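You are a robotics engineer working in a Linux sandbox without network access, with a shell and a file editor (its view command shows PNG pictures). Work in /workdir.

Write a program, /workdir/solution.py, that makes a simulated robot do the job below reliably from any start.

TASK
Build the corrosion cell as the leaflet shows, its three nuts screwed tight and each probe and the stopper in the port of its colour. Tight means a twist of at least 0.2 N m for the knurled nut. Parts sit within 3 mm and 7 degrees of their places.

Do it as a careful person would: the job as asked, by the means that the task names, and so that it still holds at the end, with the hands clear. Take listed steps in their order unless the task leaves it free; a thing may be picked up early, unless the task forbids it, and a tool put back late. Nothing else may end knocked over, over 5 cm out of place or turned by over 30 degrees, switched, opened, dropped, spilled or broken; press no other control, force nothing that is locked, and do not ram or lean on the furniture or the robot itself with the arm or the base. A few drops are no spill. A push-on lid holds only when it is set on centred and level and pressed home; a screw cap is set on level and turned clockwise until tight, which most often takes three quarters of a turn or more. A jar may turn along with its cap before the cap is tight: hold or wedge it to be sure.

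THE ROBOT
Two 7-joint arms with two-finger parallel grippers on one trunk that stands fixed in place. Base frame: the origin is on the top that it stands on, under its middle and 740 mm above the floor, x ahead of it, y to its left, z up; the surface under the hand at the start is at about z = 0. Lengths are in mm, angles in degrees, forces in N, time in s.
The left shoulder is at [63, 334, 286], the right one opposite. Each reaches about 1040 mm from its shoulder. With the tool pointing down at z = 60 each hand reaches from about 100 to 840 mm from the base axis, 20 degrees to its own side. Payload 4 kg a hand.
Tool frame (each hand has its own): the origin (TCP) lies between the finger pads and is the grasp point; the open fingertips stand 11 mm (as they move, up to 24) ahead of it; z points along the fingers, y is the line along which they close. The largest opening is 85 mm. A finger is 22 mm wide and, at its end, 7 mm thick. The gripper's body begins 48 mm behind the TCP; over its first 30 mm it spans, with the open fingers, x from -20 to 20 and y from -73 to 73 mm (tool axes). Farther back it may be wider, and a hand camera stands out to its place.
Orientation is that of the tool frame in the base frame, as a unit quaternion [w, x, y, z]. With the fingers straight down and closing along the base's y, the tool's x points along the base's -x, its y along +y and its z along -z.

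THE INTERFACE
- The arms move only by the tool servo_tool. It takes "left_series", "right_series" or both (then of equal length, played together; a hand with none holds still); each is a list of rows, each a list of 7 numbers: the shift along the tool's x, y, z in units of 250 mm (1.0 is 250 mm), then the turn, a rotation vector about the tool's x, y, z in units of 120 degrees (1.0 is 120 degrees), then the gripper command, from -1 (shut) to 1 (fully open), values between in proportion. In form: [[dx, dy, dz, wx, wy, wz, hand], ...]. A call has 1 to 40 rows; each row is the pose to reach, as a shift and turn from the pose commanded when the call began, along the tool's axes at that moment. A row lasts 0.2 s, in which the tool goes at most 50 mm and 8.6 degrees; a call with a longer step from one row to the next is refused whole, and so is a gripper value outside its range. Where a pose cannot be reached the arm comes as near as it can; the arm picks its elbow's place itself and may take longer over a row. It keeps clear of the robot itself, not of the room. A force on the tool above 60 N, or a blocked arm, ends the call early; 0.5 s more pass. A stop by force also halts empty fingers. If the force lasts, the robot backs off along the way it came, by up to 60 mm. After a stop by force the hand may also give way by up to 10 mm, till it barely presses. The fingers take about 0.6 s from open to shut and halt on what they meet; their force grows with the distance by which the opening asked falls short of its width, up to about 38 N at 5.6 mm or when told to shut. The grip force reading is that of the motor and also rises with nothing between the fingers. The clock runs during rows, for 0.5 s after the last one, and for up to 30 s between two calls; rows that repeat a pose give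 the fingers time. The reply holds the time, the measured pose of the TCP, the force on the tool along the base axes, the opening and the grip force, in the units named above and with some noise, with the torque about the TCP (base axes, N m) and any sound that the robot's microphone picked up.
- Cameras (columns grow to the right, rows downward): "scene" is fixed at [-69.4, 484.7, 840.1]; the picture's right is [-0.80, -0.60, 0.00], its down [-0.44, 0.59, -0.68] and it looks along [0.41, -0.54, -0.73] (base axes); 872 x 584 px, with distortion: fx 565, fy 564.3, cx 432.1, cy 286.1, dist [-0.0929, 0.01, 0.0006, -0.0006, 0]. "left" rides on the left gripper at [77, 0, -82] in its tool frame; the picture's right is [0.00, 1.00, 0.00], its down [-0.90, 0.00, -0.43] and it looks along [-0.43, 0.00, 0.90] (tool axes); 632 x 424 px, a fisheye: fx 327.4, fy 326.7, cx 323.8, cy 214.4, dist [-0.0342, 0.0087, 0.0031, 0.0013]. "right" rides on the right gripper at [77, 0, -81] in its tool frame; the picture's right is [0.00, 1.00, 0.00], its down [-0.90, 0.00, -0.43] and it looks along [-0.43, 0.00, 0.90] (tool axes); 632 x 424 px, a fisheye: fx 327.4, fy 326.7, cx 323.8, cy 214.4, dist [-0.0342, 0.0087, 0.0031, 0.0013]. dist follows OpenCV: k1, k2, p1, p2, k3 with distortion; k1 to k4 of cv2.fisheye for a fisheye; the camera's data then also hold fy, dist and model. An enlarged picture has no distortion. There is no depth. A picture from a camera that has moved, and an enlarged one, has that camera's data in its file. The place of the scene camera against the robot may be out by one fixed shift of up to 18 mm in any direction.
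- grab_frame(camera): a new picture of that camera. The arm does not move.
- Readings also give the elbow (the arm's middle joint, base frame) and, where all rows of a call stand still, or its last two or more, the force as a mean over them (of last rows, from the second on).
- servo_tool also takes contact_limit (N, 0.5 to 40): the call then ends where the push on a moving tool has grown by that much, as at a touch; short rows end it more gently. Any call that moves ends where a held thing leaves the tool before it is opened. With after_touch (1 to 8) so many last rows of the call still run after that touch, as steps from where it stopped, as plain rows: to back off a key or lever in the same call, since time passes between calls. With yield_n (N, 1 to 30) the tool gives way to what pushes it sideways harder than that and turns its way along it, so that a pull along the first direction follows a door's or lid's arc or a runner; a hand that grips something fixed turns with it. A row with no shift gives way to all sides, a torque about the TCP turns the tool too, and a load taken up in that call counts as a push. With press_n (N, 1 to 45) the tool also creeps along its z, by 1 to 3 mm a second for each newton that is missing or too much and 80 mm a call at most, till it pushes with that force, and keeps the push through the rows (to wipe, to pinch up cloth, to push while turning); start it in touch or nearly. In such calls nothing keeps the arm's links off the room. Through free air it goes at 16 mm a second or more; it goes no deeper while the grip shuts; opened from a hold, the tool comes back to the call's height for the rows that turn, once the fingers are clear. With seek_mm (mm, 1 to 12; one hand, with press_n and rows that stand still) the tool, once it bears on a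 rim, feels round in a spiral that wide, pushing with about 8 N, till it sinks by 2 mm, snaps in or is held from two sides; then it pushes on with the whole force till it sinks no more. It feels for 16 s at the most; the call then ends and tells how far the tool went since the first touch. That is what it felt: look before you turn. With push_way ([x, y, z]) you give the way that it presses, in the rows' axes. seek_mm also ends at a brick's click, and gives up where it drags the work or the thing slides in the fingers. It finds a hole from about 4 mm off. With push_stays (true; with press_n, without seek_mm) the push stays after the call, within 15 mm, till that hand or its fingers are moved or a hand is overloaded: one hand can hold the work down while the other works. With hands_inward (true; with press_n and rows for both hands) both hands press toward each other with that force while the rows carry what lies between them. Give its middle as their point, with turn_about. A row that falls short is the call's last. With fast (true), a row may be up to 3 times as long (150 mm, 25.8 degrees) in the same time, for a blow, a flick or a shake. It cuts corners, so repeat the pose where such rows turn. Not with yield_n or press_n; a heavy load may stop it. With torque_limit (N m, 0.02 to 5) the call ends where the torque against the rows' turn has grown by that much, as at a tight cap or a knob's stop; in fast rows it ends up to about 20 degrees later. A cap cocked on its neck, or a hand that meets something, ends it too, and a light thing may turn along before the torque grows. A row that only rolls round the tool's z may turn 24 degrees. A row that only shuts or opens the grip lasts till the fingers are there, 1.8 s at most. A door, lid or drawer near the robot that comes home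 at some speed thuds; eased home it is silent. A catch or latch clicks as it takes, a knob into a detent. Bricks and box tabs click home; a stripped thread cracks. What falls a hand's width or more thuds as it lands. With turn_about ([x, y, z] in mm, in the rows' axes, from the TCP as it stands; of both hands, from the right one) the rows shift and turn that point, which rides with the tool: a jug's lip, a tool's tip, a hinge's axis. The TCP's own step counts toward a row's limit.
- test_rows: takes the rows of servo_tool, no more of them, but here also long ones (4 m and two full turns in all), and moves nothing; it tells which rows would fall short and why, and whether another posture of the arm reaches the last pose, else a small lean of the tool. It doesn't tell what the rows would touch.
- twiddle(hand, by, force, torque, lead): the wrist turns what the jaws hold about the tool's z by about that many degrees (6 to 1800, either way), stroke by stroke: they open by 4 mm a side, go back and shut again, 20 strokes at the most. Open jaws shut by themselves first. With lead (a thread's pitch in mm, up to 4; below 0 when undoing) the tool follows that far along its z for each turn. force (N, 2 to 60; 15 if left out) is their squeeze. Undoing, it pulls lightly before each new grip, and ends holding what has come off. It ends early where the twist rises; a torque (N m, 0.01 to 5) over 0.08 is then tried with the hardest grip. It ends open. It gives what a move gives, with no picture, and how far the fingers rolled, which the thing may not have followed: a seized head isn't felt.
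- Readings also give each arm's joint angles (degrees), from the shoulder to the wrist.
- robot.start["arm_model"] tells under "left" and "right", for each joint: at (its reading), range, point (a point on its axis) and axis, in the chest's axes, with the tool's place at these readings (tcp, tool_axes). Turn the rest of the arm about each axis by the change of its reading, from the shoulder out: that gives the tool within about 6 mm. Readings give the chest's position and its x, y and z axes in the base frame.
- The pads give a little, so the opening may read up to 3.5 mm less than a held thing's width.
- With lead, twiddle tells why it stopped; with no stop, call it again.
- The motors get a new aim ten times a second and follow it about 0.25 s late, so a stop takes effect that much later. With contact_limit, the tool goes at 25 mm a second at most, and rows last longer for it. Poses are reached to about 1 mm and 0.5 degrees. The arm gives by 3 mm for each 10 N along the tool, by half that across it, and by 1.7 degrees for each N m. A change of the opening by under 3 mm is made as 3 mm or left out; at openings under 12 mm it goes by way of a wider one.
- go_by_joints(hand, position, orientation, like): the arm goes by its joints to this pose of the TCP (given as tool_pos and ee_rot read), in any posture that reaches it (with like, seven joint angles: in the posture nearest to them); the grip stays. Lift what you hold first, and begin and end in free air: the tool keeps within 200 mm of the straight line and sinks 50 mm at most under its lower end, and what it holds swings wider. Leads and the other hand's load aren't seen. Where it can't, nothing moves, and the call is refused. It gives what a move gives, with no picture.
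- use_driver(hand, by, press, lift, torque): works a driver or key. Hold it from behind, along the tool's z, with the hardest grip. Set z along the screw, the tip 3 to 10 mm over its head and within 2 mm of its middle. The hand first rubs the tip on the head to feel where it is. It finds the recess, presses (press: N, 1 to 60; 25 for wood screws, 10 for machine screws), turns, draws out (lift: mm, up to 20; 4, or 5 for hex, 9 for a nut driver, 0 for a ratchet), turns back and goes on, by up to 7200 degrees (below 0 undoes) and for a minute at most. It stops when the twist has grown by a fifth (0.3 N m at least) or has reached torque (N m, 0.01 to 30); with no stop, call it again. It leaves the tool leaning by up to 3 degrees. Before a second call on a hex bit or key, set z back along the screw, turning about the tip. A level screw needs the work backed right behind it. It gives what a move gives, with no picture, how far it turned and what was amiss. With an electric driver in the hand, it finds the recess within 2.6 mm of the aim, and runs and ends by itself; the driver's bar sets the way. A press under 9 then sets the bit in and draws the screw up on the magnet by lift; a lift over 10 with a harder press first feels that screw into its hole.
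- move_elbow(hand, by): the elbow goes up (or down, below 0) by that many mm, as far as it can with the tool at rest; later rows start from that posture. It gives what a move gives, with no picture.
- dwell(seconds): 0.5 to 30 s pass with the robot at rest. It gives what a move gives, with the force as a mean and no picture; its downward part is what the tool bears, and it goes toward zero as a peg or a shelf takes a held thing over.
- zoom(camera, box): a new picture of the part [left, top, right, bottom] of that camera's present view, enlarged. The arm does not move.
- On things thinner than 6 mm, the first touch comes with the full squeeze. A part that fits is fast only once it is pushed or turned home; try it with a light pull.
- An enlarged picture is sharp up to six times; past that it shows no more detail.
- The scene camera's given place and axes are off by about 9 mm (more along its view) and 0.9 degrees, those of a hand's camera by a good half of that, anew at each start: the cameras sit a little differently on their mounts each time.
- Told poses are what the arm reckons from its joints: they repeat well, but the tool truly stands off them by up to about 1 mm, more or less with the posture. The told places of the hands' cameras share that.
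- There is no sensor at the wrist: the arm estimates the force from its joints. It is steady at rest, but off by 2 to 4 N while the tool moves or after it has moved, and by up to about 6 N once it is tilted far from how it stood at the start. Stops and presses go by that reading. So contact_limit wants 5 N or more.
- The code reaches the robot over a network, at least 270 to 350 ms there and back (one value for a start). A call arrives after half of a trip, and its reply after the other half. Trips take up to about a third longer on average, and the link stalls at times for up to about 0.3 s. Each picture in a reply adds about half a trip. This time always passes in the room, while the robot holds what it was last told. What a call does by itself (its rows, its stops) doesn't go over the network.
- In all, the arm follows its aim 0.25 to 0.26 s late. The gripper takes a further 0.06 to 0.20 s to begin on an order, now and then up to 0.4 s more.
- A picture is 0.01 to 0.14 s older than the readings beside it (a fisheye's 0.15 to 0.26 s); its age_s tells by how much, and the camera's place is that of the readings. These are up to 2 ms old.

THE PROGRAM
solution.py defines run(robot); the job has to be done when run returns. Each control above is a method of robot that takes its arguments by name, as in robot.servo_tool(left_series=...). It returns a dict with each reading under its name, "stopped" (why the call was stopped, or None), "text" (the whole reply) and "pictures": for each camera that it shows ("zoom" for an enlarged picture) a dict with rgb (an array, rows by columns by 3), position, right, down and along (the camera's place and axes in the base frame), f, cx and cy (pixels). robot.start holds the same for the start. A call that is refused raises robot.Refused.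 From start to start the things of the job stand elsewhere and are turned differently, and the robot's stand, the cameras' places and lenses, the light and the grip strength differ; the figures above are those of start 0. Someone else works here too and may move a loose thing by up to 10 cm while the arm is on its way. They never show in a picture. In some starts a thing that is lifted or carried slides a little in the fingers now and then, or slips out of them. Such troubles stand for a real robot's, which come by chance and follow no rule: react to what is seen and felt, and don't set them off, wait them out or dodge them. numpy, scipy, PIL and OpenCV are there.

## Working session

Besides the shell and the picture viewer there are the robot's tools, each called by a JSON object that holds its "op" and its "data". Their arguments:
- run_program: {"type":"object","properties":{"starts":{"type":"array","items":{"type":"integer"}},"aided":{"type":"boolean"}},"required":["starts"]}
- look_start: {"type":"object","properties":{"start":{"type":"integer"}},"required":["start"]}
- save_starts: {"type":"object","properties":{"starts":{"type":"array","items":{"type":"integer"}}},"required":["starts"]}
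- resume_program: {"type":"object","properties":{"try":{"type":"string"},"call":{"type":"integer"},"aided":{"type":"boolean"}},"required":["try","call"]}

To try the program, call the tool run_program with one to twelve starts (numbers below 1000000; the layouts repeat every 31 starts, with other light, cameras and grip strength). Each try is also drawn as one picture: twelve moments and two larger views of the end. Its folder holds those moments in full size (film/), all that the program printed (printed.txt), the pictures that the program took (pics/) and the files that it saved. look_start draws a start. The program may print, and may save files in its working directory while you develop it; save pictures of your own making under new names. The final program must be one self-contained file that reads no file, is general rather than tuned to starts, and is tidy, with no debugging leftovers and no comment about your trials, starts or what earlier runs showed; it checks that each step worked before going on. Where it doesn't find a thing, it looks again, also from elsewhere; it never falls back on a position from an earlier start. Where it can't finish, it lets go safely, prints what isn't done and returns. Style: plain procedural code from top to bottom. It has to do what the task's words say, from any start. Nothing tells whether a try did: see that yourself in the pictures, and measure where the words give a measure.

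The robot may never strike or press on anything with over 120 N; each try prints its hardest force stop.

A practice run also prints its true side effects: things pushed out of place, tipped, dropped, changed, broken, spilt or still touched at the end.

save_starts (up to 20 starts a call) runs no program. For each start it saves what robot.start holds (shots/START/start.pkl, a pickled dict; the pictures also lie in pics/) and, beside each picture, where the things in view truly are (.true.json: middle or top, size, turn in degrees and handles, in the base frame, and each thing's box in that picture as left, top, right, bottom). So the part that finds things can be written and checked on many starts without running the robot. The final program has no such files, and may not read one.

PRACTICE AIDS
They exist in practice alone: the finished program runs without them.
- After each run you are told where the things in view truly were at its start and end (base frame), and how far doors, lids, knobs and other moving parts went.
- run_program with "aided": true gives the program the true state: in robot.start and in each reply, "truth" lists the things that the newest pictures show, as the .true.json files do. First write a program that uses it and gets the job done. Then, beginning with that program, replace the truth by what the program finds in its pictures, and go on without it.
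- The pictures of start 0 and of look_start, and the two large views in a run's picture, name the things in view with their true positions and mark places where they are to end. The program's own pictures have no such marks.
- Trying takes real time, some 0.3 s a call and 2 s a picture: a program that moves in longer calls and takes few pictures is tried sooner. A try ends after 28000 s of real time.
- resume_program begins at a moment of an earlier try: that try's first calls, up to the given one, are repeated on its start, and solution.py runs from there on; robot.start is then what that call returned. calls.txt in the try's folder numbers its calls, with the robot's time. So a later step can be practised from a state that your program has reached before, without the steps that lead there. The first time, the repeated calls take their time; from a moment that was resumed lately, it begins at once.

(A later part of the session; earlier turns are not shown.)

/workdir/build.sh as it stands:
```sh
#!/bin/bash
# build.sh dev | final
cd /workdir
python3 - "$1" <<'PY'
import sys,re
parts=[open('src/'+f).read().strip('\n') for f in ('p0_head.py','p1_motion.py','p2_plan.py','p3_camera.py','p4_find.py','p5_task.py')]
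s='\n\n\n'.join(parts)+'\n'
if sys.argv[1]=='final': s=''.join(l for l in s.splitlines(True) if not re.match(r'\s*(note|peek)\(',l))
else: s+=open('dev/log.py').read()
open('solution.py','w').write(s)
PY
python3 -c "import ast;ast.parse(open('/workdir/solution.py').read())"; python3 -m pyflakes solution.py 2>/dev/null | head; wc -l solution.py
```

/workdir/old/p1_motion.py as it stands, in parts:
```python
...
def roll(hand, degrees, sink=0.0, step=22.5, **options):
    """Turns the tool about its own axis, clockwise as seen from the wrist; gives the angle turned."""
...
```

{"op": "run_program", "data": {"starts": [668,75,161], "aided": true}}

```text
start 668: the program ran to its end; ended at 1179 s after 507 calls; force stops 0; side effects: none; picture: runs/026_start668/film.png
truly, at the start (base frame, mm): cell base middle [308.0, 95.0, 61.0], turned -99.0 degrees; polished sample disc middle [227.0, 461.0, 7.0], turned -123.0 degrees; masking cap middle [353.0, 458.0, 6.0], turned -111.0 degrees; cell tube middle [225.0, 312.0, 40.0], turned 12.0 degrees; cell lid middle [504.0, 349.0, 15.0], turned 10.0 degrees; graphite electrode middle [328.0, -91.0, 84.0], turned -162.0 degrees; graphite electrode middle [310.0, -202.0, 84.0], turned -162.0 degrees; gas tube middle [294.0, -155.0, 82.0], turned -162.0 degrees; temperature probe middle [359.0, -186.0, 88.0], turned -162.0 degrees; port stopper middle [279.0, -107.0, 105.0], turned -162.0 degrees; reference electrode middle [344.0, -139.0, 72.0], turned -162.0 degrees; knurled nut middle [125.0, 42.0, 8.0], turned -130.0 degrees; knurled nut middle [342.0, -342.0, 8.0], turned 9.0 degrees; knurled nut middle [157.0, -88.0, 8.0], turned 13.0 degrees; electrode holder middle [319.0, -147.0, 50.0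], turned -72.0 degrees; leaflet middle [587.0, -74.0, 133.0], turned -84.0 degrees
truly, at the end (base frame, mm): cell base middle [308.0, 95.0, 61.0], turned -99.0 degrees; polished sample disc middle [227.0, 461.0, 7.0], turned -123.0 degrees; masking cap middle [353.0, 458.0, 6.0], turned -111.0 degrees; cell tube middle [308.0, 96.0, 54.0], turned 22.0 degrees; cell lid middle [317.0, 94.0, 113.0], turned -99.0 degrees; graphite electrode middle [328.0, -91.0, 84.0], turned -162.0 degrees; graphite electrode middle [310.0, -202.0, 84.0], turned -162.0 degrees; gas tube middle [294.0, -155.0, 82.0], turned -162.0 degrees; temperature probe middle [359.0, -186.0, 88.0], turned -162.0 degrees; port stopper middle [279.0, -107.0, 105.0], turned -162.0 degrees; reference electrode middle [344.0, -139.0, 72.0], turned -162.0 degrees; knurled nut middle [125.0, 42.0, 8.0], turned -130.0 degrees; knurled nut middle [342.0, -342.0, 8.0], turned 9.0 degrees; knurled nut middle [376.0, 84.0, 111.0], turned 163.0 degrees; electrode holder middle [319.0, -147.0, 50.0], turned -72.0 degrees; leaflet middle [587.0, -74.0, 133.0], turned -84.0 degrees
grip 0.247 0.3+ 0.36- 0.3+ 0.36- 0.3- 0.27+ 0.3+ 0.33- 0.3- 0.27- 0.24- 0.21+ 0.24- 0.21+ 0.24- 0.21- 0.18+ 0.21+ 20.3
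air 0.125 0.15- 0.09+ 0.15+ 0.21- 0.15+ 0.18+ 0.21- 0.18- 0.15- 0.12- 0.09+ 0.12- 0.09+ 0.12- 0.09- 0.06+ 0.09+ 0.12+ 0.1
after 1 [0.04, 0.03, -0.04, -0.04, 0.0, 0.05, 0.14, 0.12] 0.037
after 0 [-0.03, -0.1, -0.21, 0.02, -0.05, -0.13, 0.01, -0.11] -0.075
push 30.2 14+ 17+ 20+ 23+ 26+ 27.5+ 29+ 30.5+ 32- 30.5+ 32- 30.5- 29+ 30.5+

start 75: the program ran to its end; ended at 1104 s after 466 calls; force stops 0; side effects: none; picture: runs/026_start75/film.png
truly, at the start (base frame, mm): cell base middle [376.0, 10.0, 61.0], turned 75.0 degrees; polished sample disc middle [264.0, 240.0, 7.0], turned 172.0 degrees; masking cap middle [200.0, 117.0, 6.0], turned 88.0 degrees; cell tube middle [248.0, 343.0, 40.0], turned -99.0 degrees; cell lid middle [466.0, 302.0, 15.0], turned 118.0 degrees; graphite electrode middle [421.0, -161.0, 84.0], turned 169.0 degrees; graphite electrode middle [351.0, -249.0, 84.0], turned 169.0 degrees; gas tube middle [361.0, -200.0, 82.0], turned 169.0 degrees; temperature probe middle [402.0, -259.0, 88.0], turned 169.0 degrees; port stopper middle [370.0, -151.0, 105.0], turned 169.0 degrees; reference electrode middle [412.0, -210.0, 72.0], turned 169.0 degrees; knurled nut middle [226.0, 27.0, 8.0], turned 10.0 degrees; knurled nut middle [89.0, -218.0, 8.0], turned -157.0 degrees; knurled nut middle [370.0, -380.0, 8.0], turned -13.0 degrees; electrode holder middle [386.0, -205.0, 50.0], turned -101.0 degrees; leaflet middle [602.0, -98.0, 133.0], turned -90.0 degrees
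truly, at the end (base frame, mm): cell base middle [376.0, 11.0, 61.0], turned 75.0 degrees; polished sample disc middle [264.0, 240.0, 7.0], turned 172.0 degrees; masking cap middle [200.0, 117.0, 6.0], turned 88.0 degrees; cell tube middle [376.0, 10.0, 54.0], turned -30.0 degrees; cell lid middle [367.0, 13.0, 113.0], turned 75.0 degrees; graphite electrode middle [421.0, -161.0, 84.0], turned 169.0 degrees; graphite electrode middle [351.0, -249.0, 84.0], turned 169.0 degrees; gas tube middle [361.0, -200.0, 82.0], turned 169.0 degrees; temperature probe middle [402.0, -259.0, 88.0], turned 169.0 degrees; port stopper middle [370.0, -151.0, 105.0], turned 169.0 degrees; reference electrode middle [412.0, -210.0, 72.0], turned 169.0 degrees; knurled nut middle [226.0, 27.0, 8.0], turned 10.0 degrees; knurled nut middle [89.0, -218.0, 8.0], turned -157.0 degrees; knurled nut middle [309.0, 29.0, 111.0], turned -120.0 degrees; electrode holder middle [386.0, -205.0, 50.0], turned -101.0 degrees; leaflet middle [602.0, -98.0, 133.0], turned -90.0 degrees
grip 0.330 0.3+ 0.36- 0.3- 0.24+ 0.3- 0.27+ 0.3- 0.27- 0.24+ 0.27+ 0.3+ 0.33+ 0.36+ 0.39- 0.36+ 0.39+ 0.42- 0.39- 20.2
air 0.171 0.15- 0.09+ 0.15- 0.09+ 0.15- 0.12+ 0.15+ 0.18- 0.15+ 0.18- 0.15+ 0.18- 0.15+ 0.18- 0.15+ 0.18+ 0.21+ 0.24- 0.1
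after 1 [-0.07, 0.04, 0.08, 0.1, 0.24, 0.03, 0.04, -0.07] 0.049
after 0 [-0.11, -0.12, -0.1, -0.1, -0.06, -0.06, -0.08, -0.16] -0.099
push 31.2 14+ 17+ 20+ 23+ 26+ 27.5+ 29+ 30.5+ 32- 30.5+ 32+ 33.5- 32+ 33.5-

start 161: the program ran to its end; ended at 1184 s after 507 calls; force stops 0; side effects: none; picture: runs/026_start161/film.png
truly, at the start (base frame, mm): cell base middle [249.0, 68.0, 61.0], turned 154.0 degrees; polished sample disc middle [451.0, 182.0, 7.0], turned 43.0 degrees; masking cap middle [56.0, 430.0, 6.0], turned 38.0 degrees; cell tube middle [291.0, 423.0, 40.0], turned -87.0 degrees; cell lid middle [490.0, 373.0, 15.0], turned 108.0 degrees; graphite electrode middle [348.0, -130.0, 84.0], turned 161.0 degrees; graphite electrode middle [266.0, -208.0, 84.0], turned 161.0 degrees; gas tube middle [283.0, -161.0, 82.0], turned 161.0 degrees; temperature probe middle [315.0, -225.0, 88.0], turned 161.0 degrees; port stopper middle [299.0, -113.0, 105.0], turned 161.0 degrees; reference electrode middle [332.0, -178.0, 72.0], turned 161.0 degrees; knurled nut middle [467.0, -127.0, 8.0], turned -136.0 degrees; knurled nut middle [422.0, 64.0, 8.0], turned -132.0 degrees; knurled nut middle [181.0, -164.0, 8.0], turned 111.0 degrees; leaflet middle [604.0, -15.0, 133.0], turned -90.0 degrees; electrode holder middle [307.0, -169.0, 50.0], turned -109.0 degrees
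truly, at the end (base frame, mm): cell base middle [249.0, 68.0, 61.0], turned 154.0 degrees; polished sample disc middle [451.0, 182.0, 7.0], turned 43.0 degrees; cell tube middle [250.0, 69.0, 54.0], turned 114.0 degrees; cell lid middle [245.0, 60.0, 113.0], turned 154.0 degrees; graphite electrode middle [348.0, -130.0, 84.0], turned 161.0 degrees; graphite electrode middle [266.0, -208.0, 84.0], turned 161.0 degrees; gas tube middle [283.0, -161.0, 82.0], turned 161.0 degrees; temperature probe middle [315.0, -225.0, 88.0], turned 161.0 degrees; port stopper middle [299.0, -113.0, 105.0], turned 161.0 degrees; reference electrode middle [332.0, -178.0, 72.0], turned 161.0 degrees; knurled nut middle [467.0, -127.0, 8.0], turned -136.0 degrees; knurled nut middle [219.0, 6.0, 111.0], turned -15.0 degrees; knurled nut middle [181.0, -164.0, 8.0], turned 111.0 degrees; electrode holder middle [307.0, -169.0, 50.0], turned -109.0 degrees; steel coupon middle [309.0, -665.0, 116.0], turned -89.0 degrees; steel coupon middle [370.0, -664.0, 116.0], turned -91.0 degrees
grip 0.570 0.3+ 0.36+ 0.42+ 0.48+ 0.54+ 0.57- 0.54+ 0.57+ 0.6- 0.57+ 0.6+ 0.63- 0.6- 0.57- 0.54- 0.51+ 0.54+ 0.57- 42.1
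air 0.157 0.15+ 0.21+ 0.27- 0.21+ 0.27- 0.24- 0.21+ 0.24- 0.21- 0.18- 0.15- 0.12+ 0.15- 0.12+ 0.15- 0.12- 0.09- 0.06+ 0.0
after 1 [0.18, 0.15, 0.48, 0.4, 0.44, 0.34, 0.34, 0.15] 0.310
after 0 [-0.01, -0.13, 0.15, 0.03, -0.14, -0.15, 0.07, 0.01] -0.021
push 32.2 14+ 17+ 20+ 23+ 26+ 27.5+ 29+ 30.5+ 32+ 33.5+ 35- 33.5+ 35- 33.5+
```

```bash
cd /workdir && ./build.sh dev; for s in 668 75 161; do grep -E "^## .* push " runs/026_start$s/log.txt | cut -d' ' -f5- | tr '\n' ';'; echo; done; grep -A14 "seated " runs/026_start668/log.txt | cut -c1-200
```

```text
1886 solution.py
14 [1.30 0.40 2.70] 12.15;17.00 [2.40 1.20 2.20] 12.05;20.00 [0.80 1.30 1.10] 12.05;23.00 [2.50 2.40 1.60] 12.25;26.00 [1.00 0.90 1.90] 12.15;27.50 [3.00 0.20 4.40] 12.05;29.00 [1.90 0.40 1.30] 12.15;30.50 [0.70 0.40 2.30] 11.85;32.00 [-6.40 7.20 38.60] 11.85;30.50 [1.50 0.60 5.40] -5.05;32.00 [-4.60 7.30 37.00] 11.65;30.50 [-4.20 7.30 37.30] -5.25;29.00 [-0.30 2.80 3.70] -4.75;30.50 [1.20 1.00 4.60] 12.25;
14 [-2.00 0.90 1.60] 8.66;17.00 [-0.60 0.40 0.50] 8.76;20.00 [-2.10 0.10 -0.10] 8.76;23.00 [1.50 -0.30 0.80] 9.06;26.00 [0.40 -0.60 0.70] 8.76;27.50 [-0.40 -0.70 0.00] 8.76;29.00 [0.20 -0.80 1.80] 8.66;30.50 [0.20 -2.40 1.20] 8.46;32.00 [-5.70 3.80 28.70] 8.46;30.50 [-0.80 -2.90 -0.50] -4.24;32.00 [1.00 -1.60 -0.10] 8.66;33.50 [-6.80 3.70 31.90] 8.66;32.00 [0.30 -1.70 2.70] -4.34;33.50 [-5.20 6.10 28.70] 8.66;
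14 [1.60 -0.40 0.20] 12.40;17.00 [1.20 2.50 0.90] 12.70;20.00 [-0.70 1.30 1.20] 12.50;23.00 [0.60 3.40 -0.10] 12.80;26.00 [-0.50 3.00 1.70] 12.80;27.50 [-0.40 1.50 0.50] 12.60;29.00 [1.20 1.80 1.10] 12.70;30.50 [-1.10 0.40 1.40] 12.70;32.00 [0.10 2.90 -0.10] 12.50;33.50 [0.80 1.40 0.10] 12.70;35.00 [-2.00 11.60 38.40] 12.50;33.50 [0.50 2.00 0.30] -4.60;35.00 [-2.70 9.60 38.10] 12.70;33.50 [3.60 0.90 -0.60] -4.40;
## 600 528 seated first nut
   240 servo l [375.0, 85.2, 192.8] F [2.7, 2.2, 2.0] Tz -0.03 w 39.9 0.0 j [19, 22, -25, 105, 11, 56, -8]  
   241 servo l [375.3, 84.6, 132.5] F [0.0, 0.7, 0.8] Tz -0.01 w 39.7 0.2 j [22, 27, -22, 110, 14, 46, -11] {'contact_limit': 12} 
   242 servo l [375.5, 84.6, 132.8] F [-0.1, 0.6, 1.0] Tz -0.02 w 39.7 0.0 j [22, 27, -22, 110, 14, 46, -11]  
   243 servo l [375.7, 85.0, 133.1] F [-0.6, 1.0, 1.5] Tz -0.13 w 39.9 0.1 j [26, 26, -15, 110, 10, 45, -32]  
   244 servo l [375.6, 84.5, 133.2] F [-0.3, 1.0, 1.9] Tz -0.17 w 26.9 20.9 j [26, 26, -15, 110, 10, 45, -32]  
   245 servo l [375.6, 84.6, 133.3] F [1.1, 0.2, 1.7] Tz -0.09 w 26.5 20.1 j [24, 26, -18, 110, 11, 45, -24] {'torque_limit': 0.3} ['stopped in row 5 (left hand): the torque grew by the amount asked; 
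   246 servo l [375.6, 84.6, 133.3] F [1.1, 0.0, 1.7] Tz -0.04 w 37.6 0.1 j [24, 26, -18, 110, 11, 45, -24]  
   247 servo l [374.7, 84.7, 133.1] F [1.2, 2.2, 2.5] Tz -0.02 w 37.6 0.0 j [26, 26, -15, 110, 10, 45, -32]  
   248 servo l [374.8, 84.7, 133.1] F [1.2, 2.1, 2.8] Tz -0.02 w 26.9 20.6 j [26, 26, -15, 110, 10, 45, -32]  
   249 servo l [375.1, 84.5, 133.0] F [0.4, 0.9, 0.8] Tz -0.04 w 26.9 20.9 j [17, 28, -28, 110, 18, 46, 9] {'torque_limit': 0.36} 
   250 servo l [375.1, 84.5, 133.0] F [-0.3, 0.5, 0.5] Tz -0.12 w 38.0 0.0 j [17, 28, -28, 110, 18, 46, 10]  
   251 servo l [375.2, 84.9, 132.2] F [0.8, 1.6, 0.9] Tz -0.02 w 38.0 0.1 j [27, 26, -14, 110, 9, 45, -32]  
   252 servo l [375.1, 84.7, 132.0] F [0.6, 1.0, 0.9] Tz -0.05 w 26.9 20.7 j [27, 26, -14, 110, 9, 45, -32]  
   253 servo l [375.3, 84.7, 132.0] F [1.0, 0.5, 2.1] Tz -0.01 w 26.9 20.6 j [23, 27, -20, 110, 13, 45, -13] {'torque_limit': 0.3} ['stopped in row 10 (left hand): the torque grew by the amount asked;
```

```bash
cd /workdir
grep -n "" runs/025_start668/calls.txt | sed -n '625,640p' | cut -c1-200; grep -E "turned|fit (first|second|third) nut" runs/025_start668/log.txt | tail -9 | cut -c1-140; grep -E "^   6(2[0-9]|3[0-5]) " runs/025_start668/log.txt | cut -c1-120 | head -3; grep -E "stand (first|second|third)" -A7 runs/025_start668/log.txt | grep -E "stand|contact_limit" | tail -6 | cut -c1-160; grep mount runs/025_start668/log.txt
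```

```text
625:625 1556.7 s servo_tool
626:626 1564.1 s servo_tool
627:627 1568.7 s servo_tool
628:628 1570.8 s servo_tool
629:629 1572.2 s servo_tool
630:630 1574.0 s servo_tool
631:631 1575.3 s dwell
632:632 1575.6 s grab_frame
633:633 1577.1 s servo_tool
634:634 1578.9 s servo_tool
635:635 1582.9 s go_by_joints
636:636 1584.5 s servo_tool
637:637 1584.8 s test_rows
638:638 1586.1 s dwell
639:639 1586.3 s grab_frame
640:640 1590.6 s servo_tool
## 1453 1909 fit third nut [275.46, 35.91, 105.68] [0.28, -0.14, 0.0] -20.85 0.00 0.73
## 1471 1932 turned third nut True
## 1473 1934 fit third nut [275.34, 35.92, 105.78] [0.01, -0.05, 0.6] -20.81 0.00 0.80
## 1490 1943 fit first nut [376.23, 83.99, 106.0] [0.61, -0.35, 0.0] 10.09 0.00 0.74
## 1527 1996 turned first nut False
## 1528 1998 fit first nut [374.32, 84.51, 105.86] [0.12, 0.0, 1.41] 10.05 0.00 0.83
## 1540 2004 fit first nut [376.19, 84.03, 106.11] [0.6, -0.43, 0.0] 10.11 0.00 0.76
## 1574 2051 turned first nut True
## 1575 2052 fit first nut [375.38, 84.13, 105.23] [0.31, 0.02, 0.53] 10.05 0.00 0.75
   620 servo l [373.8, 85.0, 192.3] F [0.0, 1.6, 2.3] Tz 0.04 w 39.9 0.1 j [36, 20, -2, 106, 1, 55, 2]  
   623 servo l [375.7, 84.2, 133.1] F [0.6, 0.4, 3.1] Tz -0.06 w 39.9 0.0 j [36, 25, -2, 110, 1, 45, 1] {'contact_limit'
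   624 servo l [375.6, 85.3, 134.2] F [-5.6, 3.8, 3.4] Tz 0.15 w 26.9 20.6 j [-5, 44, -68, 109, 48, 61, 47]  
## 1452 1908 stand third nut
   592 servo r [274.9, 35.7, 132.3] F [0.1, -1.3, 1.4] Tz -0.1 w 39.7 0.1 j [59, 28, 0, 106, 0, 47, 1] {'contact_limit': 12} 
## 1488 1941 stand first nut
   607 servo l [375.8, 84.3, 133.0] F [0.0, 1.3, 2.4] Tz 0.04 w 39.9 0.0 j [36, 25, -3, 110, 1, 45, 1] {'contact_limit': 12} 
## 1538 2002 stand first nut
   623 servo l [375.7, 84.2, 133.1] F [0.6, 0.4, 3.1] Tz -0.06 w 39.9 0.0 j [36, 25, -2, 110, 1, 45, 1] {'contact_limit': 12} 
## 99 78 mount right 0.27 8 [-3.63, 0.39, -0.99, -0.24, -0.91, 0.02, -2.93, -0.33, 3.1]
## 157 127 mount left 0.23 8 [1.99, 4.33, 4.2, 0.08, -0.96, 0.1, -2.0, -0.46, 0.08]
   371 servo l [293.7, 163.2, 132.2] F [-0.5, 0.5, 2.1] Tz -0.12 w 26.9 20.7 j [8, 17, -33, 129, 15, 38, 38] {'torque_limit': 0.2} ['stopped in row 9 (left hand): the torque grew by the amount asked; the commanded pose is now the measured one']
   454 servo r [274.9, 35.0, 131.9] F [-0.5, -0.8, 1.6] Tz -0.08 w 26.5 20.7 j [85, 31, 37, 107, -24, 51, -52] {'torque_limit': 0.2} ['stopped in row 19 (right hand): the torque grew by the amount asked; the commanded pose is now the measured one']
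   471 servo l [375.7, 83.6, 131.9] F [0.8, 0.8, 2.4] Tz -0.07 w 26.5 20.3 j [17, 29, -28, 109, 18, 47, 23] {'torque_limit': 0.2} ['stopped in row 4 (left hand): the torque grew by the amount asked; the commanded pose is now the measured one']
   487 servo l [293.8, 163.1, 131.2] F [-0.3, 1.6, 4.5] Tz -0.07 w 26.9 21.0 j [0, 20, -44, 129, 22, 39, 50] {'torque_limit': 0.2} ['stopped in row 18 (left hand): the torque grew by the amount asked; the commanded pose is now the measured one']
   504 servo r [275.1, 35.1, 131.3] F [-0.5, -1.0, 0.5] Tz -0.34 w 26.5 20.8 j [80, 30, 29, 106, -18, 49, -23] {'torque_limit': 0.2} ['stopped in row 7 (right hand): the torque grew by the amount asked; the commanded pose is now the measured one']
   520 servo l [375.3, 84.3, 132.1] F [-1.5, 2.7, 3.5] Tz -0.17 w 26.5 21.5 j [17, 29, -29, 110, 18, 46, 26] {'torque_limit': 0.2} ['stopped in row 6 (left hand): the torque grew by the amount asked; the commanded pose is now the measured one']
   535 servo l [293.9, 162.2, 131.8] F [-0.2, 0.2, 1.7] Tz -0.09 w 26.9 20.6 j [6, 18, -36, 128, 16, 38, 20] {'torque_limit': 0.2} ['stopped in row 2 (left hand): the torque grew by the amount asked; the commanded pose is now the measured one']
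   551 servo r [275.4, 35.3, 131.9] F [-0.2, -0.9, 0.4] Tz -0.12 w 26.9 21.0 j [80, 30, 29, 106, -18, 49, -28] {'torque_limit': 0.2} ['stopped in row 7 (right hand): the torque grew by the amount asked; the commanded pose is now the measured one']
   580 servo l [293.6, 162.2, 132.2] F [0.1, 2.4, 0.9] Tz 0.09 w 26.5 21.1 j [10, 17, -32, 129, 14, 38, 38] {'torque_limit': 0.2} ['stopped in row 10 (left hand): the torque grew by the amount asked; the commanded pose is now the measured one']
   595 servo r [275.9, 35.2, 132.5] F [-0.3, -1.0, 0.7] Tz -0.19 w 26.9 21.0 j [80, 30, 30, 106, -19, 49, -30] {'torque_limit': 0.2} ['stopped in row 9 (right hand): the torque grew by the amount asked; the commanded pose is now the measured one']
   628 servo l [375.4, 83.4, 132.0] F [-0.5, 0.1, 2.3] Tz -0.16 w 26.5 20.7 j [17, 29, -28, 109, 18, 46, 23] {'torque_limit': 0.2} ['stopped in row 5 (left hand): the torque grew by the amount asked; the commanded pose is now the measured one']
```

```bash
cd /workdir && ls runs | tail -30 && cat build.sh
```

```text
020_start131
020_start132
020_start134
020_start137
020_start140
021_start159
021_start160
021_start161
021_start163
021_start164
021_start165
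021_start166
021_start168
021_start171
021_start172
021_start173
021_start174
025_start159
025_start625
025_start664
025_start666
025_start668
025_start669
025_start685
025_start690
025_start696
025_start699
026_start161
026_start668
026_start75
#!/bin/bash
# build.sh dev | final
cd /workdir
python3 - "$1" <<'PY'
import sys,re
parts=[open('src/'+f).read().strip('\n') for f in ('p0_head.py','p1_motion.py','p2_plan.py','p3_camera.py','p4_find.py','p5_task.py')]
s='\n\n\n'.join(parts)+'\n'
if sys.argv[1]=='final': s=''.join(l for l in s.splitlines(True) if not re.match(r'\s*(note|peek)\(',l))
else: s+=open('dev/log.py').read()
open('solution.py','w').write(s)
PY
python3 -c "import ast;ast.parse(open('/workdir/solution.py').read())"; python3 -m pyflakes solution.py 2>/dev/null | head; wc -l solution.py
```

```bash
cd /workdir && cat src/p0_head.py src/p1_motion.py
```

```text
"""Builds the corrosion cell: disc, cap, tube, lid, three nuts, then the probes and the stopper.

Lengths are in mm and angles in degrees, in the base frame unless noted. A hand's heading is the
bearing of its camera side; its lean tips the wrist toward that side. A thing's place is the middle
of its foot (for a probe, of the foot of its handle).
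"""
import itertools
import math
from types import SimpleNamespace

import cv2
import numpy as np
from scipy import ndimage
from scipy.optimize import least_squares
from scipy.spatial import ConvexHull
from scipy.spatial.transform import Rotation

# The robot.
HANDS = ("left", "right")
SIDE = {"left": 1, "right": -1}
SHOULDER = {"left": np.array([60.0, 330.0, 286.0]), "right": np.array([60.0, -330.0, 286.0])}
UPPER_ARM, FOREARM, WRIST_TO_TCP = 420.8, 314.3, 309.4
CAMERA_PLACE = np.array([77.0, 0.0, -81.7])
CAMERA_AXES = Rotation.from_matrix([[0, -0.9026, -0.4305], [1, 0, 0], [0, -0.4305, 0.9026]]).as_matrix()
UP = np.array([0.0, 0.0, 1.0])
TRAVEL_HEIGHT, HOVER = 330.0, 120.0
NUDGES = ((0, 0), (0, 0), (1.5, 0), (-1.5, 0), (0, 1.5), (0, -1.5), (3, 0), (-3, 0))
HEADINGS = np.arange(-180.0, 180.0, 10.0)
LEANS, TIPPING_LEANS = (0, 8, -8, 15, -15, 25, -25, 35, -35, 45, -45, -55), range(-75, 50, 5)
SKEWS = {"tube": (90,), "probe": (0, 20, -20, 40, -40), "cap": (90, 30, -30, 60, -60), "nut": (90, 30, -30, 60, -60)}
SWEEPS = ((340, 0), (260, 60), (480, -60))
MAP_STEP = 3.0
MAP_X, MAP_Y = np.arange(-150.0, 750.0, MAP_STEP), np.arange(-675.0, 720.0, MAP_STEP)

# The kit. width: between the pads; gap: from the foot up to the fingertips; wall: from the axis to the grip;
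# slant: the most that the fingers may stand off the axis; lies: the tilts at which it rests and can be told apart.
SHAPES = {
    "disc": SimpleNamespace(radius=19.65, height=14.0, width=40.0, gap=5.0, wall=0.0, slant=55, lies=(0,)),
    "cap": SimpleNamespace(radius=25.8, height=12.0, width=51.5, gap=3.0, wall=0.0, slant=180, lies=(0, 90, 180)),
    "tube": SimpleNamespace(radius=55.2, height=80.0, width=5.0, gap=56.0, wall=52.6, slant=37, lies=(0, 90)),
    "lid": SimpleNamespace(radius=83.4, height=30.0, width=27.3, gap=14.0, wall=0.0, slant=55, lies=(0,)),
    "nut": SimpleNamespace(radius=12.9, height=16.0, width=26.5, gap=3.0, wall=0.0, slant=180, lies=(0, 90, 180)),
    "probe": SimpleNamespace(radius=8.15, height=26.0, width=16.8, gap=5.0, wall=0.0, slant=100, lies=(0, 90)),
}
SEAT_HEIGHT = {"disc": 14.0, "cap": 19.0, "tube": 14.0, "lid": 94.0, "nut": 110.0}
ENTRY = {"disc": 4.0, "cap": 9.0, "tube": 12.0, "lid": 27.0, "nut": 11.0}
PITCH, THREAD, TIGHT = 1.0, 6.0, 0.2
PLATE_HALF, PLATE_TOP, RING_RADIUS, RING_TOP = 85.0, 14.0, 24.7, 17.3
STUD_RADIUS, STUD_BEARINGS, STUD_TOP = 68.5, (90.0, 200.0, 340.0), 121.0
LID_THICKNESS, LID_FLAT, BOSS_RADIUS, PORT_RADIUS = 10.0, 65.8, 13.5, 35.9
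PAINT_RADIUS, PAINT_RISE, STUD_HOLE, TUBE_BORE = 12.3, 1.7, 3.4, 50.1
HUB_RADIUS, HUB_HEIGHT, ROD_RADIUS = 6.5, 5.0, 3.3
BORES = {"cap": 11.9, "nut": 3.0}
RECESSES = {"cap": ((21.1, 0.0), (11.9, 10.0)), "nut": ((3.4, 0.0),)}  # The rings seen from below: radius and height.
HOLDER_HALF, HOLDER_TOP = (82.0, 50.3), 100.0
LEAFLET_HALF, LEAFLET_DEPTH, LEAFLET_TOP = 210.0, 145.0, 264.0
FIXTURES = ("leaflet", "base", "holder")
NUTS = ("first nut", "second nut", "third nut")
# In the leaflet's order: colour, length of rod under the handle, bearing of the port on the lid (None: the boss).
PROBES = {
    "reference electrode": ("blue", 86.0, None),
    "first graphite electrode": ("red", 62.0, 18.0),
    "second graphite electrode": ("red", 62.0, 162.0),
    "port stopper": ("black", 16.0, 306.0),
    "temperature probe": ("yellow", 54.0, 234.0),
    "gas tube": ("green", 70.0, 90.0),
}

# Colours against the table's: middle and spread of log brightness, log red over green and log blue over green.
COLOURS = {
    "plate": ((-0.66, 0.03, 0.01), (0.22, 0.04, 0.04)),
    "grey": ((-0.33, 0.01, 0.03), (0.1, 0.03, 0.03)),
    "white": ((0.45, 0.02, -0.02), (0.15, 0.06, 0.06)),
    "cream": ((0.03, 0.04, -0.06), (0.25, 0.025, 0.02)),
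    "teal": ((-0.2, -0.11, 0.02), (0.25, 0.04, 0.035)),
    "brass": ((0.0, 0.2, -0.62), (0.7, 0.15, 0.2)),
    "orange": ((-0.16, 0.66, -0.87), (0.5, 0.14, 0.25)),
    "red": ((-0.6, 1.1, -0.15), (0.6, 0.35, 0.2)),
    "green": ((-0.8, -0.73, -0.64), (0.6, 0.28, 0.2)),
    "yellow": ((-0.2, 0.24, -1.3), (0.6, 0.12, 0.35)),
    "blue": ((-0.5, -0.38, 0.54), (0.6, 0.22, 0.18)),
    "black": ((-1.25, 0.04, 0.0), (0.35, 0.08, 0.08)),
    "red ring": ((-0.15, 0.55, -0.04), (0.35, 0.2, 0.1)),
    "green ring": ((-0.15, -0.33, -0.3), (0.35, 0.13, 0.13)),
    "yellow ring": ((0.15, 0.17, -0.55), (0.3, 0.12, 0.2)),
}
PAINTS = {"disc": "edge", "cap": "orange", "tube": "teal", "lid": "white", "nut": "brass"}
# The share of a thing's edges that a picture must bear out.
LEAST_SUPPORT = {"base": 0.55, "holder": 0.4, "leaflet": 0.3, "lid": 0.45, "tube": 0.2, "disc": 0.42, "cap": 0.5, "nut": 0.47, "probe": 0.4}
UPENDED_BONUS = {"cap": -0.05, "nut": 0.12}  # A nut on its head still shows most of an upright one's edges.

state = SimpleNamespace()


class Unfinished(Exception):
    """The job cannot go on."""


# ---------------------------------------------------------------- geometry

def turn(axis, degrees):
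    return cv2.Rodrigues(np.asarray(axis, float) * math.radians(degrees))[0]


def rotvec(R):
    return Rotation.from_matrix(R).as_rotvec(degrees=True)


def wrap(degrees):
    return (degrees + 180.0) % 360.0 - 180.0


def bearing(v):
    return math.degrees(math.atan2(v[1], v[0]))


def spoke(degrees):
    """Level unit vectors at these bearings."""
    a = np.radians(degrees)
    return np.stack([np.cos(a), np.sin(a), np.zeros_like(a)], -1)


def apart(a, b):
    """Distance as seen from above."""
    return math.hypot(a[0] - b[0], a[1] - b[1])


def level_with(p, z):
    return np.array([p[0], p[1], z], float)


def circle(radius, z, count):
    return radius * spoke(np.arange(count) * 360.0 / count) + z * UP


def drum(radius, low, high, count):
    return np.vstack([circle(radius, low, count), circle(radius, high, count)])


def lid_rim(z, count):
    return np.maximum(circle(SHAPES["lid"].radius, z, count), [-math.inf, -LID_FLAT, -math.inf])


def grid(xs, ys, zs):
    return np.stack(np.meshgrid(xs, ys, zs, indexing="ij"), -1).reshape(-1, 3).astype(float)


def new_thing(name, at, yaw=0.0):
    kind = "nut" if name in NUTS else "probe" if name in PROBES else name
    return SimpleNamespace(name=name, kind=kind, at=np.array(at, float), axes=turn(UP, yaw), in_port=False)


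def copy_of(thing):
    return SimpleNamespace(**vars(thing))


def yaw_of(thing):
    return bearing(thing.axes[:, 0])


def tilt_of(thing):
    return math.degrees(math.acos(np.clip(thing.axes[2, 2], -1, 1)))


def lie_of(thing):
    """0 for a thing that stands about upright, 180 for one on its head, else 90."""
    return 0 if tilt_of(thing) < 20 else 180 if tilt_of(thing) > 160 else 90


def righting(axis):
    """The small turn that sets an axis straight up, level or straight down, whichever is nearest."""
    nearest = max((UP, -UP, spoke(bearing(axis))), key=lambda way: way @ axis)
    return turn(np.cross(axis, nearest), math.degrees(1))


def on(thing, points):
    """Points given in a thing's own frame, in the base frame."""
    return thing.at + np.asarray(points, float) @ thing.axes.T


def middle_of(thing):
    return on(thing, SHAPES[thing.kind].height / 2 * UP)


def rod_of(name):
    return PROBES[name][1] if name in PROBES else 0.0


def underside(thing, up=UP):
    """How far down a round thing reaches, but for its rod."""
    shape, cosine = SHAPES[thing.kind], np.clip(thing.axes[:, 2] @ up, -1, 1)
    return thing.at @ up + min(0.0, shape.height * cosine) - shape.radius * math.sqrt(1 - cosine ** 2)


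def laid(name, place, tilt, toward=0.0, yaw=None):
    """A thing that rests on a place, with its top tilted toward a bearing."""
    thing = new_thing(name, place, toward if yaw is None else yaw)
    if tilt:
        thing.axes = turn(spoke(toward + 90), tilt) @ thing.axes
        thing.at = thing.at + place - level_with(middle_of(thing), underside(thing))
    return thing


def upended(thing):
    other = copy_of(thing)
    other.at, other.axes = on(thing, SHAPES[thing.kind].height * UP), thing.axes @ turn([0, 1, 0], 180)
    return other
# ---------------------------------------------------------------- moving the arms

def tool_axes(heading, lean=0.0):
    return turn(UP, heading) @ np.diag([1.0, -1.0, -1.0]) @ turn([0, 1, 0], -lean)


def heading_of(R):
    return bearing(R[:, 1]) + 90.0


def fingertip(width):
    """How far the fingertips stand ahead of the TCP at this opening."""
    return math.sqrt(57.5 ** 2 - (width / 2 - 5.5) ** 2) - 33.0


def wrist_of(hand, p, R):
    """From the shoulder to the wrist, with the tool in that pose."""
    return p - WRIST_TO_TCP * R[:, 2] - SHOULDER[hand]


def twist_of(hand, p, R):
    """The hand's heading against the way in which its arm points."""
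    return wrap(heading_of(R) - bearing(wrist_of(hand, p, R)))


def posture(hand, p, R):
    """Joint angles that put the tool there with the elbow up."""
    wrist = wrist_of(hand, p, R)
    d, azimuth = np.linalg.norm(wrist), bearing(wrist)
    a, b = UPPER_ARM, FOREARM
    elbow = math.degrees(math.acos(np.clip((d * d - a * a - b * b) / (2 * a * b), -1, 1)))
    pitch = math.degrees(math.acos(wrist[2] / d) - math.acos(np.clip((a * a + d * d - b * b) / (2 * a * d), -1, 1)))
    M = (turn(UP, azimuth) @ turn([0, 1, 0], pitch + elbow)).T @ R @ turn(UP, 180)
    roll = (bearing(M[:, 2]) + 90) % 180 - 90
    M = turn(UP, -roll) @ M
    bend, spin = math.degrees(math.atan2(M[0, 2], M[2, 2])), math.degrees(math.atan2(M[1, 0], M[1, 1]))
    s = SIDE[hand]
    return np.array([-s * azimuth, pitch, 0.0, elbow, s * roll, bend, s * spin])


def ask(method, **arguments):
    reply = getattr(state.robot, method)(**arguments)
    if "clock" in reply:
        state.now = reply
    return reply


def tool_pose(hand):
    w, x, y, z = state.now[hand + "_ee_rot"]
    return np.array(state.now[hand + "_tool_pos"], float), Rotation.from_quat([x, y, z, w]).as_matrix()


def track(hand, p, R, sure):
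    """Keeps up the estimate of the pose last commanded, from which the next rows count."""
    measured_p, measured_R = tool_pose(hand)
    shift, twist = measured_p - p, rotvec(measured_R @ R.T)
    if not sure or np.linalg.norm(shift) > 1.5 or np.linalg.norm(twist) > 0.8:
        state.aim[hand], state.trust[hand] = (measured_p, measured_R), 1
        return
    n = state.trust[hand] = min(state.trust[hand] + 1, 4)
    state.aim[hand] = (p + shift / n, turn(twist, 1 / n) @ R)


def rows_to(hand, poses):
    p0, R0 = state.aim[hand]
    return np.array([[*(R0.T @ (p - p0) / 250), *(rotvec(R0.T @ R) / 120), state.grip[hand]] for p, R in poses]).tolist()


def play(hand, poses, **options):
    """Goes through the poses, in calls short enough to turn by less than half a turn."""
    for first in range(0, len(poses), 24):
        chunk = poses[first:first + 24]
        reply = ask("servo_tool", **{hand + "_series": rows_to(hand, chunk)}, **options)
        track(hand, *chunk[-1], sure=not reply["stopped"] and "press_n" not in options)
        if reply["stopped"]:
            break
    return reply


def steps(first, last, step):
    """Poses along the straight line from one pose to another."""
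    (p0, R0), (p, R) = first, last
    twist = rotvec(R @ R0.T)
    n = max(1, math.ceil(np.linalg.norm(p - p0) / step), math.ceil(np.linalg.norm(twist) / 7))
    return [(p0 + (p - p0) * k / n, turn(twist, k / n) @ R0) for k in range(1, n + 1)]


def move(hand, p, R=None, step=30.0, **options):
    poses = steps(state.aim[hand], (p, state.aim[hand][1] if R is None else R), step)
    return play(hand, poses + poses[-1:], **options)


def set_opening(hand, width):
    state.grip[hand] = float(np.clip(width / 42.5 - 1, -1, 1))
    return play(hand, [state.aim[hand]] * 2)


def opening(hand):
    return float(state.now[hand + "_width"])


def around(hand, outward, radius, z, twist=0.0, lean=0.0):
    """A pose in polar terms about the hand's shoulder; outward is the angle away from the other arm."""
    azimuth = outward * SIDE[hand]
    return SHOULDER[hand] * [1, 1, 0] + radius * spoke(azimuth) + z * UP, tool_axes(azimuth + twist, lean)


def swing(hand, p, R):
    """Goes by the joints, which also puts the elbow up again. Both ends must be high in free air."""
    x, y, z, w = Rotation.from_matrix(R).as_quat().tolist()
    try:
        reply = ask("go_by_joints", hand=hand, position=p.tolist(), orientation=[w, x, y, z], like=posture(hand, p, R).tolist())
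    except state.robot.Refused:
        return False
    state.trust[hand] = 4
    track(hand, p, R, sure=not reply["stopped"])
    return np.linalg.norm(tool_pose(hand)[0] - p) < 10


def cross(hand, p, R):
    """Swings to a pose; where that is refused, by way of a pose ahead of the shoulder."""
    detours = [around(hand, outward, 380, 400) for outward in (-10, -35, 15)]
    return swing(hand, p, R) or any(swing(hand, *detour) and swing(hand, p, R) for detour in detours)


def within_reach(hand, p, R):
    """The pose, moved toward or away from the shoulder as far as the arm's length calls for."""
    wrist = wrist_of(hand, p, R)
    radius, (least, most) = math.hypot(wrist[0], wrist[1]), np.sqrt(np.maximum(np.array([260.0, 715.0]) ** 2 - wrist[2] ** 2, 0.0))
    return p + (np.clip(radius, least, most) - radius) * spoke(bearing(wrist)), R


def overhead(hand, p, R):
    """The upright pose at travelling height over a lower one."""
    if p[2] > TRAVEL_HEIGHT - 5:
        return p, R
    return within_reach(hand, level_with(p, TRAVEL_HEIGHT), tool_axes(heading_of(R)))


def rise(hand):
    if state.aim[hand][0][2] < TRAVEL_HEIGHT - 5:
        move(hand, *overhead(hand, *state.aim[hand]), step=40)


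def park(hand):
    if not state.parked[hand]:
        rise(hand)
        state.parked[hand] = cross(hand, *around(hand, 40, 350, 420))


def travel(hand, p, R):
    """Takes an empty hand up, over everything on the table and down to the pose. The other arm stands aside."""
    park(HANDS[1 - HANDS.index(hand)])
    rise(hand)
    state.parked[hand] = False
    top = overhead(hand, p, R)
    if not cross(hand, *top):
        return False
    if p[2] < top[0][2]:
        move(hand, p, R, step=40)
    return np.linalg.norm(tool_pose(hand)[0] - p) < 10


def reaches(hand, p, R):
    """Asks the robot whether a straight line from here ends at that pose."""
    reply = ask("test_rows", **{hand + "_series": rows_to(hand, [(p, R)])})
    return "fall short" not in reply["text"]
```

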